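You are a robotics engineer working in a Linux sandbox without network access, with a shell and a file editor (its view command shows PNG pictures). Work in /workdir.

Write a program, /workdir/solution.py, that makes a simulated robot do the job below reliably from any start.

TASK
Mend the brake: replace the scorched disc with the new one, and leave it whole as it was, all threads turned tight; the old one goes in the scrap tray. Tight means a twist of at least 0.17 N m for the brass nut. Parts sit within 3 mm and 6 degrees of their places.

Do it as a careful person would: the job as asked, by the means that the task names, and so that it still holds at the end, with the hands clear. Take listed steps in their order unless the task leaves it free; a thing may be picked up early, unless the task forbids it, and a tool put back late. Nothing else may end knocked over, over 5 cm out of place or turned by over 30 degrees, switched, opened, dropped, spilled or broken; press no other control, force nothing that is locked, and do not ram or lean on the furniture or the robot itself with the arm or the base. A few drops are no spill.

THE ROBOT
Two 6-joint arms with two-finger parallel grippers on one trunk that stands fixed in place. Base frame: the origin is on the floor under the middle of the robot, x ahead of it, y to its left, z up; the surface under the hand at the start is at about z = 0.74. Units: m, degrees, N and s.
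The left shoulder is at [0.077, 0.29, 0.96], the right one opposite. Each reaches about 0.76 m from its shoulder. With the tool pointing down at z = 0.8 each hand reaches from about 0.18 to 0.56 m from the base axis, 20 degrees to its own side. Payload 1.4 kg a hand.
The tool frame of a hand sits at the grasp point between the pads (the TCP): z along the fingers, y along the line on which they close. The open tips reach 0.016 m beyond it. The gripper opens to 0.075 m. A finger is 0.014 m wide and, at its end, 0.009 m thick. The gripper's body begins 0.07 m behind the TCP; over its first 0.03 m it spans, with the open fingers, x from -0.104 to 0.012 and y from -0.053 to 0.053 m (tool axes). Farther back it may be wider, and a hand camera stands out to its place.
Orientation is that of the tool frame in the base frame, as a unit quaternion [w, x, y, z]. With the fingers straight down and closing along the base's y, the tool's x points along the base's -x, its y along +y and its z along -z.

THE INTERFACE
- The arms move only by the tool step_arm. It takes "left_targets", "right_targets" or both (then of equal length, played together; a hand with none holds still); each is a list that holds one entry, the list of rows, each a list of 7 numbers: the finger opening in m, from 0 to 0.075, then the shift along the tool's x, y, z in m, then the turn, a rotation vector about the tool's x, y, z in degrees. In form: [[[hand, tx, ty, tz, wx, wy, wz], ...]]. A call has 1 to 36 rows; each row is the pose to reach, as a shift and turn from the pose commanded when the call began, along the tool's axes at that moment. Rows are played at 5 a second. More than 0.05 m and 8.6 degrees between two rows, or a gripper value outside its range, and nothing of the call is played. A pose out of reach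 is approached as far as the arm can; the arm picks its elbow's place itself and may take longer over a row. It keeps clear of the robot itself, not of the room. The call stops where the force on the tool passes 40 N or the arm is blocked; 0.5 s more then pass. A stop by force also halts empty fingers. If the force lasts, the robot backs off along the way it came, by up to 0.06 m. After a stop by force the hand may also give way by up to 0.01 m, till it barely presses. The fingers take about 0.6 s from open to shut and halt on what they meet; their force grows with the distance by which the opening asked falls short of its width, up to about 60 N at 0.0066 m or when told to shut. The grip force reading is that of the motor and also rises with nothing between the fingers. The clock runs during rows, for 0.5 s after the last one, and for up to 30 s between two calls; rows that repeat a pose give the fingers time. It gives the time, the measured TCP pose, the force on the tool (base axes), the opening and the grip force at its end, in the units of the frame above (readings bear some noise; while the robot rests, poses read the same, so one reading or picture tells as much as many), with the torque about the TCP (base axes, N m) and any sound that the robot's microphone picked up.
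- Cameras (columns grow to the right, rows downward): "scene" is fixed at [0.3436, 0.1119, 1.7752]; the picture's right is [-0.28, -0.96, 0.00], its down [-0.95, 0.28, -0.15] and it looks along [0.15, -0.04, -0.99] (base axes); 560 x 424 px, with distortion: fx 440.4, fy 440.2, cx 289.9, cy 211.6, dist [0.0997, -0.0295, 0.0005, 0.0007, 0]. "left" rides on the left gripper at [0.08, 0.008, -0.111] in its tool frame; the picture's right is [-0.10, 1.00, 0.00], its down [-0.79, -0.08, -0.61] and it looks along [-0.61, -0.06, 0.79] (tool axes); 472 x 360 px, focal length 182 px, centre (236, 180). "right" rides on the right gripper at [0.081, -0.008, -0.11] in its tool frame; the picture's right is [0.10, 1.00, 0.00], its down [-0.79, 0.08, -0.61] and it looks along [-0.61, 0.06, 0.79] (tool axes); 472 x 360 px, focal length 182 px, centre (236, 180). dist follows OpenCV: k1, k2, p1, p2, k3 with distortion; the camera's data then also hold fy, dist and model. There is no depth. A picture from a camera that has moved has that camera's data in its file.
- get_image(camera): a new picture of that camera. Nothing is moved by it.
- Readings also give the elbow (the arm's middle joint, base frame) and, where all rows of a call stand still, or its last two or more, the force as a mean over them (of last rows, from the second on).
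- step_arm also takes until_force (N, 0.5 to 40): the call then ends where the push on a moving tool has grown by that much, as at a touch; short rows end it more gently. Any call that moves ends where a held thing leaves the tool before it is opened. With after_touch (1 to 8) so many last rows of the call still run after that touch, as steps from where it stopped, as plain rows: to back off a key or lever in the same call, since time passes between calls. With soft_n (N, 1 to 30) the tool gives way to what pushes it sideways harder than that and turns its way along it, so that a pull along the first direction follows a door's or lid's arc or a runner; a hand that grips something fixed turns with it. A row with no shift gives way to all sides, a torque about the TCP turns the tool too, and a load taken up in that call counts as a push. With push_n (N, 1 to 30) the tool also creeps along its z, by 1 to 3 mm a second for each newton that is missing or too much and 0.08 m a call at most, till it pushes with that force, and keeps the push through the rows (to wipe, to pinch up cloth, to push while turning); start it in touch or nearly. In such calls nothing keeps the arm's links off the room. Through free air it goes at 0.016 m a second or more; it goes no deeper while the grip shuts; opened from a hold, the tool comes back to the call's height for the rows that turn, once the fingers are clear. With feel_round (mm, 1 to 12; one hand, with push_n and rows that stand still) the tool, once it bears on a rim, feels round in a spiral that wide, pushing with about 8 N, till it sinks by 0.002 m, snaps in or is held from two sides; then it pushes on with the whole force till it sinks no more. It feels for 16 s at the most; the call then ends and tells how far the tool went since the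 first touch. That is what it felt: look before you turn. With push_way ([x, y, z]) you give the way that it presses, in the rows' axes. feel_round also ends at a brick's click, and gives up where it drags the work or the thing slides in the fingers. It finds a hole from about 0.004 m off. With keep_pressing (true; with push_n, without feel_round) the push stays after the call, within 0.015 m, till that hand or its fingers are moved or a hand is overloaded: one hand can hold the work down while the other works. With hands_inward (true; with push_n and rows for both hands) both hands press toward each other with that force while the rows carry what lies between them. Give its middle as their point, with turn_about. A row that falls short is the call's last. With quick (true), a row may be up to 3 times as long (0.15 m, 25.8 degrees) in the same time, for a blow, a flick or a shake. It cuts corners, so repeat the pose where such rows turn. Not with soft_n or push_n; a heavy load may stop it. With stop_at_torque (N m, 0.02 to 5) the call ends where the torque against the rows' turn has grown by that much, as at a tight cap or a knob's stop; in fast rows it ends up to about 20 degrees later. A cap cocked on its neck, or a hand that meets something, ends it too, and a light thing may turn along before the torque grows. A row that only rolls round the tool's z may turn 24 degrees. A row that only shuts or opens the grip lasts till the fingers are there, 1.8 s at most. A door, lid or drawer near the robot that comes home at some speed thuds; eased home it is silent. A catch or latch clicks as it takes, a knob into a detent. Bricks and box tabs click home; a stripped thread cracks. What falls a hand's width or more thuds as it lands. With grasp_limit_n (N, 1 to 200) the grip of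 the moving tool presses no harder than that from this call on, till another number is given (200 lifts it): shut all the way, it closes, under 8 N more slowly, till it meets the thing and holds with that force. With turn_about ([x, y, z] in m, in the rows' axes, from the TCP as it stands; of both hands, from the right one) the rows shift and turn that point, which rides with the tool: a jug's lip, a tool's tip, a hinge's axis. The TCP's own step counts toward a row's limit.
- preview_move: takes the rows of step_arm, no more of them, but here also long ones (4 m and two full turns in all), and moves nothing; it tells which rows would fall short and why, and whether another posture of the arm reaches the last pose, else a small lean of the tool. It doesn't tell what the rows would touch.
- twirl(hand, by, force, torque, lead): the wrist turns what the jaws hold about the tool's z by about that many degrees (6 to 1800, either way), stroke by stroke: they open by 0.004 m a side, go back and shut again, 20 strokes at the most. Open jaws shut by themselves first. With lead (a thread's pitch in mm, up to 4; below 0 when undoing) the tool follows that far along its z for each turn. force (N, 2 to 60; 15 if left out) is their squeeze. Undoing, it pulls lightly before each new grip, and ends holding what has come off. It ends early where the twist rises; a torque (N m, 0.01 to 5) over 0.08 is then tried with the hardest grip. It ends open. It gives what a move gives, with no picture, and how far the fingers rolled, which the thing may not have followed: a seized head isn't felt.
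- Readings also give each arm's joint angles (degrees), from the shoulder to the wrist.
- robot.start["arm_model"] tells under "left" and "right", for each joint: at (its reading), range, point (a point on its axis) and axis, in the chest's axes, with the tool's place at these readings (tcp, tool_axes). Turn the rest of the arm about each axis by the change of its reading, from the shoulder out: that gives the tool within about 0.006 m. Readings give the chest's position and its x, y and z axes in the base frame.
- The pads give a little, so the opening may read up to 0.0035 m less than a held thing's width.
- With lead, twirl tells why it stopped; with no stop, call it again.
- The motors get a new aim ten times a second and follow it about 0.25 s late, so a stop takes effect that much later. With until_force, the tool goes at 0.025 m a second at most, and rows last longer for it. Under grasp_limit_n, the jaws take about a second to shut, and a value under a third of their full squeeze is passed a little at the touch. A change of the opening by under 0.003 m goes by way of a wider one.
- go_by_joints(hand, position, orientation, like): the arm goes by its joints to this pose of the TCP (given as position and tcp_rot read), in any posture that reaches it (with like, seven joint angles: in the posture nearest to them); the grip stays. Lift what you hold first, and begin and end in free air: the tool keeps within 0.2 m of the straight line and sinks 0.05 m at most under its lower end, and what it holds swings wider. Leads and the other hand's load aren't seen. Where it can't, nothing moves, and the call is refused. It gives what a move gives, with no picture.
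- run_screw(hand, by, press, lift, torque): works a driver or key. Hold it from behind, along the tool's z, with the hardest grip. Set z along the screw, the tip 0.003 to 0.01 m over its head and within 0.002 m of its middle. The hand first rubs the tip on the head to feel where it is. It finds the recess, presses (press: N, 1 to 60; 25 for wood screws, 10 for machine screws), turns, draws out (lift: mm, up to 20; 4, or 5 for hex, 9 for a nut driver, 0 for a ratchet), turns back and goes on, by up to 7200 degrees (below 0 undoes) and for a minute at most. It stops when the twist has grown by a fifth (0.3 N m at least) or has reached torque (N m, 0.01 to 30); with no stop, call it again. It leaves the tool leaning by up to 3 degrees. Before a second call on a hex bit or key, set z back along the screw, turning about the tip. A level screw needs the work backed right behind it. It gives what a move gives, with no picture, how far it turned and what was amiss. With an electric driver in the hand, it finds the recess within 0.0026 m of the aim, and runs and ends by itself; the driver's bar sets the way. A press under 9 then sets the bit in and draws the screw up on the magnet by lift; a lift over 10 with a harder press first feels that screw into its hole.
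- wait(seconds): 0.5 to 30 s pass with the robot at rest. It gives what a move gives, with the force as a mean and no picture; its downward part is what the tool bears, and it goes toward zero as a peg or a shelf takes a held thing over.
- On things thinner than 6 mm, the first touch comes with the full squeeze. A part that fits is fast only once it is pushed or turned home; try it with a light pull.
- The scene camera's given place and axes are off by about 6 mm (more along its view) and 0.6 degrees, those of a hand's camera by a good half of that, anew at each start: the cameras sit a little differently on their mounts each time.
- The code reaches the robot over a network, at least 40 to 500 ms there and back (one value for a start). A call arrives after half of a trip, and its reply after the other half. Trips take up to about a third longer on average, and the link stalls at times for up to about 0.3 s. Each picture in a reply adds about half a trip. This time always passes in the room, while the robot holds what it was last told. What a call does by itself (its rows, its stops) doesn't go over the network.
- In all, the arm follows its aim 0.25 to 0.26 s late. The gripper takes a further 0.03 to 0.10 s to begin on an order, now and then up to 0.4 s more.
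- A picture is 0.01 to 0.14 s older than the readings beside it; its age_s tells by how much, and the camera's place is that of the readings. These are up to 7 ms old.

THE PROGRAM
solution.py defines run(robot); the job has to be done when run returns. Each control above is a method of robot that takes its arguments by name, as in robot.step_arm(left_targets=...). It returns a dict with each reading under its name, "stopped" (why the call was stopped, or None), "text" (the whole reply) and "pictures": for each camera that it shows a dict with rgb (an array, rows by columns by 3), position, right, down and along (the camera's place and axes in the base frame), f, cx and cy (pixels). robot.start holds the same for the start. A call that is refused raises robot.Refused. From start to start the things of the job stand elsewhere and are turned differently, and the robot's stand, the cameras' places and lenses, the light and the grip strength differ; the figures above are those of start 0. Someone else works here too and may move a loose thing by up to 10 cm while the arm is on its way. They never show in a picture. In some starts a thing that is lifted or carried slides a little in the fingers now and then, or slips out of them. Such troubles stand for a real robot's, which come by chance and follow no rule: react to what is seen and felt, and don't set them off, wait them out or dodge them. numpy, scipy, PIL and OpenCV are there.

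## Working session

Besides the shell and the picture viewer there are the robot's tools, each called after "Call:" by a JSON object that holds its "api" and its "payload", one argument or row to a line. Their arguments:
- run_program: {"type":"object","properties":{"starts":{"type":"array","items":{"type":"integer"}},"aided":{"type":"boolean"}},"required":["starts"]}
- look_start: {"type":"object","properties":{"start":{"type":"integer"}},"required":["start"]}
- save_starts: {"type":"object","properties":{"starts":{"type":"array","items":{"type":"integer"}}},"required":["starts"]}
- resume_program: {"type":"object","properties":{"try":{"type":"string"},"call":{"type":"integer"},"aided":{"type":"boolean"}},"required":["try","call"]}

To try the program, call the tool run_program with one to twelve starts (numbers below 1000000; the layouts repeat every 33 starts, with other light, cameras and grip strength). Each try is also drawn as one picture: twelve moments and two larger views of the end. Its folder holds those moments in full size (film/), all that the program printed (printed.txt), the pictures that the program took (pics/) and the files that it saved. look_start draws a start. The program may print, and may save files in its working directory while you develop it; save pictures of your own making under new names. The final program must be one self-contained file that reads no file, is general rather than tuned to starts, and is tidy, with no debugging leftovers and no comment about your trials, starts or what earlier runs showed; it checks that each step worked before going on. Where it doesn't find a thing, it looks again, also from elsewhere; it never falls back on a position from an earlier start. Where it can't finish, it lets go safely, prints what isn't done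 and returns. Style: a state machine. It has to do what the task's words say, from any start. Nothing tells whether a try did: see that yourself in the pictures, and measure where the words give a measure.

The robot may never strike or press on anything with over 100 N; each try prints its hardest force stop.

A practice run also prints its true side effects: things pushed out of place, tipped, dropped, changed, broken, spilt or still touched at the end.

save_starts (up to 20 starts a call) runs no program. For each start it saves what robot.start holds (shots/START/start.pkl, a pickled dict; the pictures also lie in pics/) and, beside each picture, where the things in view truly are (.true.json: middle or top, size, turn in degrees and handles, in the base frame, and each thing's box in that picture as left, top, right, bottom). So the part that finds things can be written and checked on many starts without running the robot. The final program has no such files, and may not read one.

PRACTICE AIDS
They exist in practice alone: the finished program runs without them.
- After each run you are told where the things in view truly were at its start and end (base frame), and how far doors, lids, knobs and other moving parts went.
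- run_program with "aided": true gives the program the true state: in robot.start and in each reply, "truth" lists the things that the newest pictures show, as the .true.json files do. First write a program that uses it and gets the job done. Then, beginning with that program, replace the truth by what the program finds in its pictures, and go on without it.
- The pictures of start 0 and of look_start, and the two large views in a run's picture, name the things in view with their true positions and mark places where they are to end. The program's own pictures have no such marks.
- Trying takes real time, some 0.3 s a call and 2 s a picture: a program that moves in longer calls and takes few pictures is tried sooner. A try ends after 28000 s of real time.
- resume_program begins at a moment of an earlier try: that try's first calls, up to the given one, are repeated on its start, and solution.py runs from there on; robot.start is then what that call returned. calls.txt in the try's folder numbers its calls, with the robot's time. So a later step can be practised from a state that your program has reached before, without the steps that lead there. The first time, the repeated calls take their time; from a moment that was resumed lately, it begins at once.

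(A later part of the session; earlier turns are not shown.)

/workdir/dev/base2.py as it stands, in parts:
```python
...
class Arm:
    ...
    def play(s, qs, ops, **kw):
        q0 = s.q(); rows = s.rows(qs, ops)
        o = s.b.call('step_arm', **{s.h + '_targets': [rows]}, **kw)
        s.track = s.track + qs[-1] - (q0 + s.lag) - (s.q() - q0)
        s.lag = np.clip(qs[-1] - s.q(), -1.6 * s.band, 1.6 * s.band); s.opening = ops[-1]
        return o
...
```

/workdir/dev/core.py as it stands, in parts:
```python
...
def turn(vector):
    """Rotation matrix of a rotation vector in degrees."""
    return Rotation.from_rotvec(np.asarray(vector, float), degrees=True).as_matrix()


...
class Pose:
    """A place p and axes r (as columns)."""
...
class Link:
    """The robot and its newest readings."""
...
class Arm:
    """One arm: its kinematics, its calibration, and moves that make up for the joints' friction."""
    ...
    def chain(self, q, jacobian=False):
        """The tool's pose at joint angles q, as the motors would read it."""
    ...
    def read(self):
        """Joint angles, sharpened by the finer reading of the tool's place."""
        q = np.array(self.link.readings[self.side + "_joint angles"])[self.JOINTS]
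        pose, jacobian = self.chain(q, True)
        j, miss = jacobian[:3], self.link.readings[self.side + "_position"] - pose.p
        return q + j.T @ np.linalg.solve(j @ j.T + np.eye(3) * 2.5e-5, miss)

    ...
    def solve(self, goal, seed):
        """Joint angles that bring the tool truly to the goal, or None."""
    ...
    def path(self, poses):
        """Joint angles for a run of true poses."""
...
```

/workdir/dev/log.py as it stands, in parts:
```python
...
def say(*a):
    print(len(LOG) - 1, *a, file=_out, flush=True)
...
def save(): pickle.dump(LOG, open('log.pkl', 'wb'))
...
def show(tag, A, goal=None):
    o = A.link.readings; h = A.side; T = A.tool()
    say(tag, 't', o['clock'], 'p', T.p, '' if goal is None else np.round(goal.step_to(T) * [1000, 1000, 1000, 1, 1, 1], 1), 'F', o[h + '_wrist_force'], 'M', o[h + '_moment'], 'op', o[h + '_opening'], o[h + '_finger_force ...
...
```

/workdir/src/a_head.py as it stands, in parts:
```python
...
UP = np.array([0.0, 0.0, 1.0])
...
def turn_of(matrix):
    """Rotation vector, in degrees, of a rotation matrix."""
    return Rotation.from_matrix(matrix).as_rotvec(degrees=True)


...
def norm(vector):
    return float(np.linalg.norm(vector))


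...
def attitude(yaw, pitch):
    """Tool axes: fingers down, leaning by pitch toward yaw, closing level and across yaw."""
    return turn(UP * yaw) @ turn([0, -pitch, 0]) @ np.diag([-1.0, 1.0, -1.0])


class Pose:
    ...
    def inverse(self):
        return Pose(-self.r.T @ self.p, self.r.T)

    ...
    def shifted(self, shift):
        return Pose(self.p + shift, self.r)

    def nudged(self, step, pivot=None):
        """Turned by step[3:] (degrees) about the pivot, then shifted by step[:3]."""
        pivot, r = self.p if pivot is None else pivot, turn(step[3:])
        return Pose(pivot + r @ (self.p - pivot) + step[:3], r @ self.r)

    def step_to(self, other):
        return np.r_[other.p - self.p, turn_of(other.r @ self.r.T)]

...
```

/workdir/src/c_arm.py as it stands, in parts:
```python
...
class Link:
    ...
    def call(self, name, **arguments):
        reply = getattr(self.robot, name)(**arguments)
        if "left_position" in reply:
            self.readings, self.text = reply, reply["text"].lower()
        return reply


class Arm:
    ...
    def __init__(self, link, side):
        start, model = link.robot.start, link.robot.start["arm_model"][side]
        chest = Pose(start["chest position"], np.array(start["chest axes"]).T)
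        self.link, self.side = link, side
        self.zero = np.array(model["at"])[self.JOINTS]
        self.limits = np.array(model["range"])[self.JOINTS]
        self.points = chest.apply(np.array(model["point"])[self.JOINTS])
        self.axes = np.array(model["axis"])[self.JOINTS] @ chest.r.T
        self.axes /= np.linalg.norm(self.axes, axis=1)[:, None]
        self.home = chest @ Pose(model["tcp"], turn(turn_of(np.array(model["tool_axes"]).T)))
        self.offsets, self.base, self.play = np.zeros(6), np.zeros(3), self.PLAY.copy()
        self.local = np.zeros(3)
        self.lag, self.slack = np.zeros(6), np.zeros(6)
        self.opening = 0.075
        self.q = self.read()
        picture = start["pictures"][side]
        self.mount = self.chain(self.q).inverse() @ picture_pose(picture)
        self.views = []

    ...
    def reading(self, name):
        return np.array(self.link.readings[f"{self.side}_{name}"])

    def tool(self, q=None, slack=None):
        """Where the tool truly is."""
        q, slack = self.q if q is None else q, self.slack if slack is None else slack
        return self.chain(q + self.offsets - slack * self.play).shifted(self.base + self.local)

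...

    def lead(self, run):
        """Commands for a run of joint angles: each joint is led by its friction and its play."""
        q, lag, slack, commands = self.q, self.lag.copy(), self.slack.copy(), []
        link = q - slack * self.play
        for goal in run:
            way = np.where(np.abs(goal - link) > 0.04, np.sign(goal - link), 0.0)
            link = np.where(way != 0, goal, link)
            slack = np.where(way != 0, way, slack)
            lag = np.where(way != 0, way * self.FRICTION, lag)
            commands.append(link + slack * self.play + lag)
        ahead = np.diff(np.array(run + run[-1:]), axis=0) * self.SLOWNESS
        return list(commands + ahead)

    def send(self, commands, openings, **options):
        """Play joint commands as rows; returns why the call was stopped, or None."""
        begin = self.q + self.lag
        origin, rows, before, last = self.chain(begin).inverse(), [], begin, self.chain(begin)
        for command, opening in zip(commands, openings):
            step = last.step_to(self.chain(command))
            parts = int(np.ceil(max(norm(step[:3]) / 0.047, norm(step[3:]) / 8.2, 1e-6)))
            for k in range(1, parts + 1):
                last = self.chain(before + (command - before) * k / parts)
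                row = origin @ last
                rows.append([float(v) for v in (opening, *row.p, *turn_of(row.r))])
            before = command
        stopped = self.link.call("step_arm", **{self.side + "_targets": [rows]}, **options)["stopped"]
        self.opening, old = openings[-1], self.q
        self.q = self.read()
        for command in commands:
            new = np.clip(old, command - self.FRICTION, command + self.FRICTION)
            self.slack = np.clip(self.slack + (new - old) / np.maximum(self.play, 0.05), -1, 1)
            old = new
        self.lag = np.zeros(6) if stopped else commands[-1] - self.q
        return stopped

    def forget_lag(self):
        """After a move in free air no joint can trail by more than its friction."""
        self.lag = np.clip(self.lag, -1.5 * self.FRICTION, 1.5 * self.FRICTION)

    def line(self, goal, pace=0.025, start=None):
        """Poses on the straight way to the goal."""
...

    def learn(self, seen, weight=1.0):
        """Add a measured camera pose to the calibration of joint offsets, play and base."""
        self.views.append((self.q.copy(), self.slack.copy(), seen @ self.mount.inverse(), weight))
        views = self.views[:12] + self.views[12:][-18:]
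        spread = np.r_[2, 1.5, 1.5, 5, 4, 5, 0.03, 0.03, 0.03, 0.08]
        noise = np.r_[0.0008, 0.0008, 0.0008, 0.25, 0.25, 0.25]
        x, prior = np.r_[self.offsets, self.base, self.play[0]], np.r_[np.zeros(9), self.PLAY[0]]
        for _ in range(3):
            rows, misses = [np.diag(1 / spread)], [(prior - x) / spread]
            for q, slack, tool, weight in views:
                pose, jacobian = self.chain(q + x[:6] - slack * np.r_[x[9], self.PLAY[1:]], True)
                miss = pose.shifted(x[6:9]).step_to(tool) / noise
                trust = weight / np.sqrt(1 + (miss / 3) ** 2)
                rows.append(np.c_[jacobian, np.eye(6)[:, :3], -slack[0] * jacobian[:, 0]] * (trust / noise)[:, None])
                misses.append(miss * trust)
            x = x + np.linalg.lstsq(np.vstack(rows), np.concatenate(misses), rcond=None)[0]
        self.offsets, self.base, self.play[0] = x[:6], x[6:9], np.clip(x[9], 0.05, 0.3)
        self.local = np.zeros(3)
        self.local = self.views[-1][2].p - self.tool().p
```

```bash
cd /workdir && cat > dev/t6.py <<'EOF'
import sys, pickle; sys.path.insert(0,'dev')
from core import *
np.set_printoptions(precision=2, suppress=True, linewidth=200)
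LOG = pickle.load(open(sys.argv[1],'rb'))
class R: start = LOG[0][2]
L = Link(R); A = Arm(L,'left')
C = A.chain(A.q); qc = A.q.copy(); X=[];Y=[];Z=[];W=[];JJ=[]
for i,(n,kw,o) in enumerate(LOG):
    if n!='step_arm': continue
    r = np.array(kw['left_targets'][0][-1]); C = C @ Pose(r[1:4], turn(r[4:]))
    L.readings=o; q=A.read(); qc=A.solve(C,q)
    p,J = A.chain(q,True); J=J.copy(); J[:3]=np.degrees(J[:3])
    X.append(qc-q);Y.append(J[:3].T@o['left_wrist_force']);Z.append(J[3:].T@o['left_moment']);W.append(np.r_[o['left_wrist_force'],o['left_moment']]);JJ.append(J)
X=np.array(X);Y=np.array(Y);Z=np.array(Z);W=np.array(W)
for j in range(6):
    M=np.c_[Y[:,j],Z[:,j],np.ones(len(X))]; k=np.linalg.lstsq(M,X[:,j],rcond=None)[0]; print(j,k,'res',np.std(X[:,j]-M@k),'sd',X[:,j].std())
print('tau_j on all lags')
T=Y+Z
for j in range(6):
    M=np.c_[np.radians(X),np.ones(len(X))]; k=np.linalg.lstsq(M,T[:,j],rcond=None)[0]; print(j,k,'res',np.std(T[:,j]-M@k),'sd',T[:,j].std())
for K in ([80,80,80,10,10,10],[80,80,80,40,10,10]):
  for lam in (0,0.01,0.03,0.1):
    P=np.array([-np.linalg.solve(J@J.T+lam**2*np.eye(6),J@(np.radians(x)*K)) for J,x in zip(JJ,X)])
    print(K,lam,(P-W).std(0),W.std(0))
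EOF
python3 dev/t6.py runs/008_start14/log.pkl; python3 dev/t6.py runs/005_start14/log.pkl
```

```text
0 [-0.35 -1.55  0.16] res 0.2262821825960498 sd 0.25954902807624136
1 [-0.71 -2.2   0.53] res 0.8472590182760846 sd 1.1613459672482906
2 [-0.5   0.06 -0.34] res 0.5065513899813424 sd 0.7477376550262892
3 [-0.12 -1.97  0.08] res 0.9479362215999075 sd 0.9587304435747221
4 [-3.41 -7.58 -0.28] res 0.5230015756798361 sd 0.9564658052241513
5 [-3.23 -8.88 -0.05] res 0.40680070384907385 sd 0.8292485066446789
tau_j on all lags
0 [-27.26  -0.56   0.39   2.31   6.57  -3.45  -0.02] res 0.24018712676165324 sd 0.29676710500351117
1 [-16.5  -17.28 -44.4   14.52  -0.78   1.74   0.02] res 0.6006137870244829 sd 1.1734198186495972
2 [-43.39  14.28 -60.37  13.99  -0.26  -6.51   0.23] res 0.6349952231958826 sd 1.0411961704909523
3 [-30.49  21.73 -25.98   4.22  -0.21  -6.58   0.2 ] res 0.3572753924462754 sd 0.5403359687526798
4 [ 7.62  0.6  -0.5  -0.12 -6.96  2.08 -0.01] res 0.09680404223015851 sd 0.15626745234199121
5 [-1.63  0.11  2.37  1.69  1.82 -8.65  0.04] res 0.08059103408929107 sd 0.15839590467868683
[80, 80, 80, 10, 10, 10] 0 [3.71 2.3  2.31 0.65 1.17 0.15] [2.06 1.38 3.44 0.11 0.07 0.06]
[80, 80, 80, 10, 10, 10] 0.01 [3.69 2.29 2.31 0.65 1.16 0.15] [2.06 1.38 3.44 0.11 0.07 0.06]
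[80, 80, 80, 10, 10, 10] 0.03 [3.54 2.22 2.27 0.62 1.12 0.15] [2.06 1.38 3.44 0.11 0.07 0.06]
[80, 80, 80, 10, 10, 10] 0.1 [2.46 1.67 2.02 0.44 0.77 0.12] [2.06 1.38 3.44 0.11 0.07 0.06]
[80, 80, 80, 40, 10, 10] 0 [3.72 2.31 3.46 0.76 1.37 0.2 ] [2.06 1.38 3.44 0.11 0.07 0.06]
[80, 80, 80, 40, 10, 10] 0.01 [3.7  2.3  3.46 0.76 1.37 0.2 ] [2.06 1.38 3.44 0.11 0.07 0.06]
[80, 80, 80, 40, 10, 10] 0.03 [3.55 2.22 3.38 0.73 1.31 0.2 ] [2.06 1.38 3.44 0.11 0.07 0.06]
[80, 80, 80, 40, 10, 10] 0.1 [2.44 1.64 2.76 0.51 0.91 0.16] [2.06 1.38 3.44 0.11 0.07 0.06]
0 [-0.56 -1.42  0.07] res 0.17950189040822054 sd 0.21899068763378549
1 [-0.56 -1.53  0.19] res 0.7791752283921316 sd 0.810772040121329
2 [-0.57 -0.88 -0.08] res 0.35137331857940307 sd 0.552357660643691
3 [  0.03 -10.22   0.  ] res 0.3203637134633182 sd 0.58353634019686
4 [  0.47 -11.55   0.03] res 0.29053981392268674 sd 0.5639693240296242
5 [  1.77 -12.72   0.04] res 0.3130497305559822 sd 0.5539407450940502
tau_j on all lags
0 [-27.39   0.34   2.57  -0.85   3.22   0.91  -0.01] res 0.16500180859255292 sd 0.20398390691915527
1 [  6.03  -8.05 -33.21  -0.07   8.13  -0.87   0.04] res 0.17443357726916303 sd 0.4020321902870526
2 [ 10.69  20.19 -59.2    3.4   10.05  -6.9    0.06] res 0.33114082190749333 sd 0.7468818788609628
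3 [  5.73  22.1  -32.59   0.21   3.9   -5.5    0.03] res 0.21332303281747045 sd 0.4976490830847948
4 [14.25 -0.37 -1.    0.24 -4.52  1.03 -0.  ] res 0.0752520355373348 sd 0.10561530302421829
5 [-3.67  0.55 -0.63 -0.49 -0.01 -3.35  0.  ] res 0.028574268148969555 sd 0.043998174685755405
[80, 80, 80, 10, 10, 10] 0 [3.3  1.6  1.71 0.55 1.2  0.09] [1.92 0.96 1.05 0.04 0.05 0.04]
[80, 80, 80, 10, 10, 10] 0.01 [3.28 1.59 1.71 0.54 1.2  0.09] [1.92 0.96 1.05 0.04 0.05 0.04]
[80, 80, 80, 10, 10, 10] 0.03 [3.14 1.53 1.65 0.53 1.15 0.08] [1.92 0.96 1.05 0.04 0.05 0.04]
[80, 80, 80, 10, 10, 10] 0.1 [2.02 1.08 1.29 0.38 0.8  0.08] [1.92 0.96 1.05 0.04 0.05 0.04]
[80, 80, 80, 40, 10, 10] 0 [3.36 1.62 2.34 0.6  1.36 0.09] [1.92 0.96 1.05 0.04 0.05 0.04]
[80, 80, 80, 40, 10, 10] 0.01 [3.34 1.61 2.33 0.6  1.35 0.09] [1.92 0.96 1.05 0.04 0.05 0.04]
[80, 80, 80, 40, 10, 10] 0.03 [3.19 1.55 2.27 0.58 1.3  0.09] [1.92 0.96 1.05 0.04 0.05 0.04]
[80, 80, 80, 40, 10, 10] 0.1 [2.04 1.09 1.75 0.42 0.93 0.08] [1.92 0.96 1.05 0.04 0.05 0.04]
```

```bash
cd /workdir && python3 - <<'EOF'
s=open('src/c_arm.py').read()
a=s.index('    def lead(self, run):'); b=s.index('    def learn(self')
new='''    def lead(self, run):
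        """Commands for a run of joint angles: each joint is led by its friction and its play."""
        link, slack, commands = self.q - self.slack * self.play, self.slack.copy(), []
        lag = np.clip(self.command - self.q, -self.FRICTION, self.FRICTION)
        for goal in run:
            way = np.where(np.abs(goal - link) > 0.04, np.sign(goal - link), 0.0)
            link = np.where(way != 0, goal, link)
            slack = np.where(way != 0, way, slack)
            lag = np.where(way != 0, way * self.FRICTION, lag)
            commands.append(link + slack * self.play + lag)
        ahead = np.diff(np.array(run + run[-1:]), axis=0) * self.SLOWNESS
        return list(commands + ahead)

    def send(self, commands, openings, **options):
        """Play joint commands as rows; returns why the call was stopped, or None."""
        before, last = self.command, self.chain(self.command)
        origin, rows = last.inverse(), []
        for command, opening in zip(commands, openings):
            step = last.step_to(self.chain(command))
            parts = int(np.ceil(max(norm(step[:3]) / 0.047, norm(step[3:]) / 8.2, 1e-6)))
            for k in range(1, parts + 1):
                last = self.chain(before + (command - before) * k / parts)
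                row = origin @ last
                rows.append([float(v) for v in (opening, *row.p, *turn_of(row.r))])
            before = command
        stopped = self.link.call("step_arm", **{self.side + "_targets": [rows]}, **options)["stopped"]
        self.opening, old = openings[-1], self.q
        self.q = self.read()
        for command in commands:
            new = np.clip(old, command - self.FRICTION, command + self.FRICTION)
            self.slack = np.clip(self.slack + (new - old) / np.maximum(self.play, 0.05), -1, 1)
            old = new
        self.command = self.q.copy() if stopped else commands[-1]
        return stopped

    @property
    def lag(self):
        return self.command - self.q

    def line(self, goal, pace=0.025, start=None):
        """Poses on the straight way to the goal."""
        start = self.tool() if start is None else start
        step = start.step_to(goal)
        count = int(np.ceil(max(norm(step[:3]) / pace, norm(step[3:]) / 7.0, 1e-6)))
        return [start.nudged(step * k / count) for k in range(1, count + 1)]

    def move(self, *goals, pace=0.025, opening=None, settle=3, **options):
        """Go through the goals on straight lines."""
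        poses = [self.tool()]
        for goal in goals:
            poses += self.line(goal, pace, poses[-1])
        return self.follow(poses[1:], opening, settle, **options)

    def follow(self, poses, opening=None, settle=3, **options):
        run, stopped = self.path(poses), None
        opening = self.opening if opening is None else opening
        while run and not stopped:
            part, run = run[:20], run[20:]
            commands = self.lead(part)
            commands += [commands[-1]] * (0 if run else settle)
            stopped = self.send(commands, [opening] * len(commands), **options)
        return stopped

    def grip(self, opening, **options):
        self.send([self.command] * 2, [opening] * 2, **options)
        return float(self.reading("opening"))

'''
s=s[:a]+new+s[b:]
s=s.replace("self.lag, self.slack = np.zeros(6), np.zeros(6)","self.slack = np.zeros(6)").replace("        self.q = self.read()\n        picture","        self.q = self.read()\n        self.command = self.q.copy()\n        picture")
open('src/c_arm.py','w').write(s)
EOF
cat > dev/e7.py <<'EOF'
def run(robot):
    try: main(robot)
    finally: save()
def main(robot):
    L = Link(robot); A = Arm(L, 'left'); A.play[:] = 0
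    rng = np.random.default_rng(1)
    G0 = Pose([.45, .3, .88], attitude(0, 14)); A.move(G0, opening=0.); show('go', A, G0)
    def rep(tag, q): say(tag, 'err', np.round(A.q - q, 2), 'mm', np.round((A.chain(A.q).p - A.chain(q).p) * 1000, 1), 'lag', np.round(A.lag, 2), 'F', A.reading('wrist_force'), 'M', A.reading('moment'))
    for j in range(2):
        for s in (1, -1):
            q = A.q + s * 3; A.send([A.command + (q - A.command) * k / 4 for k in (1, 2, 3, 4, 4, 4, 4, 4)], [0.] * 8); rep('plain', q)
    for s in (1, -1):
        for k in range(12):
            A.send([A.command + s * .25] * 2, [0.] * 2); rep('creep', q)
    for amps, hold in (([1.6, 1.45, 1.3, 1.15, 1.0, .85, .7], 2), ([2.2, 2.0, 1.8, 1.6, 1.4, 1.2, 1.0, .8], 1), ([1.5, 1.3, 1.1, .9], 2)):
        for k in range(6):
            G = G0.shifted(rng.normal(size=3) * .002); q = A.solve(G, A.q)
            c = [q + A.FRICTION * a * (-1) ** i for i, a in enumerate(amps) for _ in range(hold)] + [q]
            A.send(c, [0.] * len(c)); rep('dither%d%d' % (len(amps), hold), q)
    for k in range(8):
        G = G0.shifted(rng.normal(size=3) * .002); q = A.solve(G, A.q)
        for it in range(3):
            A.move(G, settle=2); rep('iter%d' % it, q)
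    G = G0.shifted([.002, .002, .002]); q = A.solve(G, A.q)
    quat = [float(v) for v in np.roll(Rotation.from_matrix(G.r).as_quat(), 1)]
    L.call('go_by_joints', hand='left', position=[float(v) for v in G.p], orientation=quat); A.q = A.read(); A.command = q; rep('gbj', q); show('t', A)
    def probe():
        for s in (1, -1):
            q = A.command + s * np.array([3, -3, 3, 3, 3, 3]); A.send([A.command + (q - A.command) * k / 4 for k in (1, 2, 3, 4, 4, 4, 4, 4)], [0.] * 8); rep('probe', q)
    probe()
    G = Pose([.45, .3, .775], attitude(0, 14)); A.move(G); show('low', A, G)
    r = A.move(G.shifted(-UP * .04), pace=.003, until_force=4); show('touch', A, G); say(r)
    A.move(G.shifted(UP * .04)); show('up', A, G.shifted(UP * .04)); probe()
    A.move(G); A.send([A.command] * 10, [0.] * 10, push_n=8); show('pushed', A, G); A.command = A.q.copy()
    A.move(G.shifted(UP * .04)); show('up', A, G.shifted(UP * .04)); probe()
EOF
cat src/a_head.py src/b_vision.py src/c_arm.py dev/log.py dev/e7.py > solution.py
```

```text
(no output)
```

Call:
{"api": "run_program", "payload": {
  "starts": [14,7]
}}

```text
start 14: the program ran to its end; ended at 147 s after 84 calls; force stops 0; side effects: none; picture: runs/009_start14/film.png
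truly, at the start (base frame, m): new disc middle [0.423, 0.061, 0.744], turned -16.0 degrees; end plate middle [0.405, 0.16, 0.788], turned -90.0 degrees; brass nut middle [0.444, 0.16, 0.798], turned -90.0 degrees; brass nut middle [0.386, 0.194, 0.798], turned -90.0 degrees; brass nut middle [0.386, 0.126, 0.798], turned -90.0 degrees; scrap tray top [0.401, -0.108, 0.744], turned -148.0 degrees; scrap tray middle [0.401, -0.108, 0.754], turned -148.0 degrees; brake body middle [0.405, 0.16, 0.767], turned -90.0 degrees; steel cycloid disc middle [0.334, -0.399, 0.744], turned -55.0 degrees; output flange middle [0.435, -0.38, 0.769], turned -80.0 degrees
truly, at the end (base frame, m): new disc middle [0.423, 0.061, 0.744], turned -16.0 degrees; end plate middle [0.405, 0.16, 0.788], turned -90.0 degrees; brass nut middle [0.444, 0.16, 0.798], turned -90.0 degrees; brass nut middle [0.386, 0.194, 0.798], turned -90.0 degrees; brass nut middle [0.386, 0.126, 0.798], turned -90.0 degrees; scrap tray top [0.401, -0.108, 0.744], turned -148.0 degrees; brake body middle [0.405, 0.16, 0.767], turned -90.0 degrees; scrap tray middle [0.401, -0.108, 0.754], turned -148.0 degrees; brake leaflet middle [0.721, 0.246, 0.873], turned -78.0 degrees; steel cycloid disc middle [0.334, -0.399, 0.744], turned -55.0 degrees; output flange middle [0.435, -0.38, 0.769], turned -80.0 degrees

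start 7: the program ran to its end; ended at 173 s after 84 calls; force stops 0; side effects: none; picture: runs/009_start7/film.png
truly, at the start (base frame, m): new disc middle [0.431, -0.027, 0.744], turned 50.0 degrees; end plate middle [0.505, 0.11, 0.788], turned -90.0 degrees; brass nut middle [0.544, 0.11, 0.798], turned -90.0 degrees; brass nut middle [0.485, 0.144, 0.798], turned -90.0 degrees; brass nut middle [0.485, 0.076, 0.798], turned -90.0 degrees; scrap tray top [0.528, -0.162, 0.744], turned 162.0 degrees; brake body middle [0.505, 0.11, 0.767], turned -90.0 degrees; scrap tray middle [0.528, -0.162, 0.754], turned 162.0 degrees
truly, at the end (base frame, m): new disc middle [0.431, -0.027, 0.744], turned 50.0 degrees; end plate middle [0.505, 0.11, 0.788], turned -90.0 degrees; brass nut middle [0.544, 0.11, 0.798], turned -90.0 degrees; brass nut middle [0.485, 0.144, 0.798], turned -90.0 degrees; brass nut middle [0.485, 0.076, 0.798], turned -90.0 degrees; scrap tray top [0.528, -0.162, 0.744], turned 162.0 degrees; brake body middle [0.505, 0.11, 0.767], turned -90.0 degrees; scrap tray middle [0.528, -0.162, 0.754], turned 162.0 degrees; brake leaflet middle [0.847, 0.145, 0.873], turned -83.0 degrees
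```

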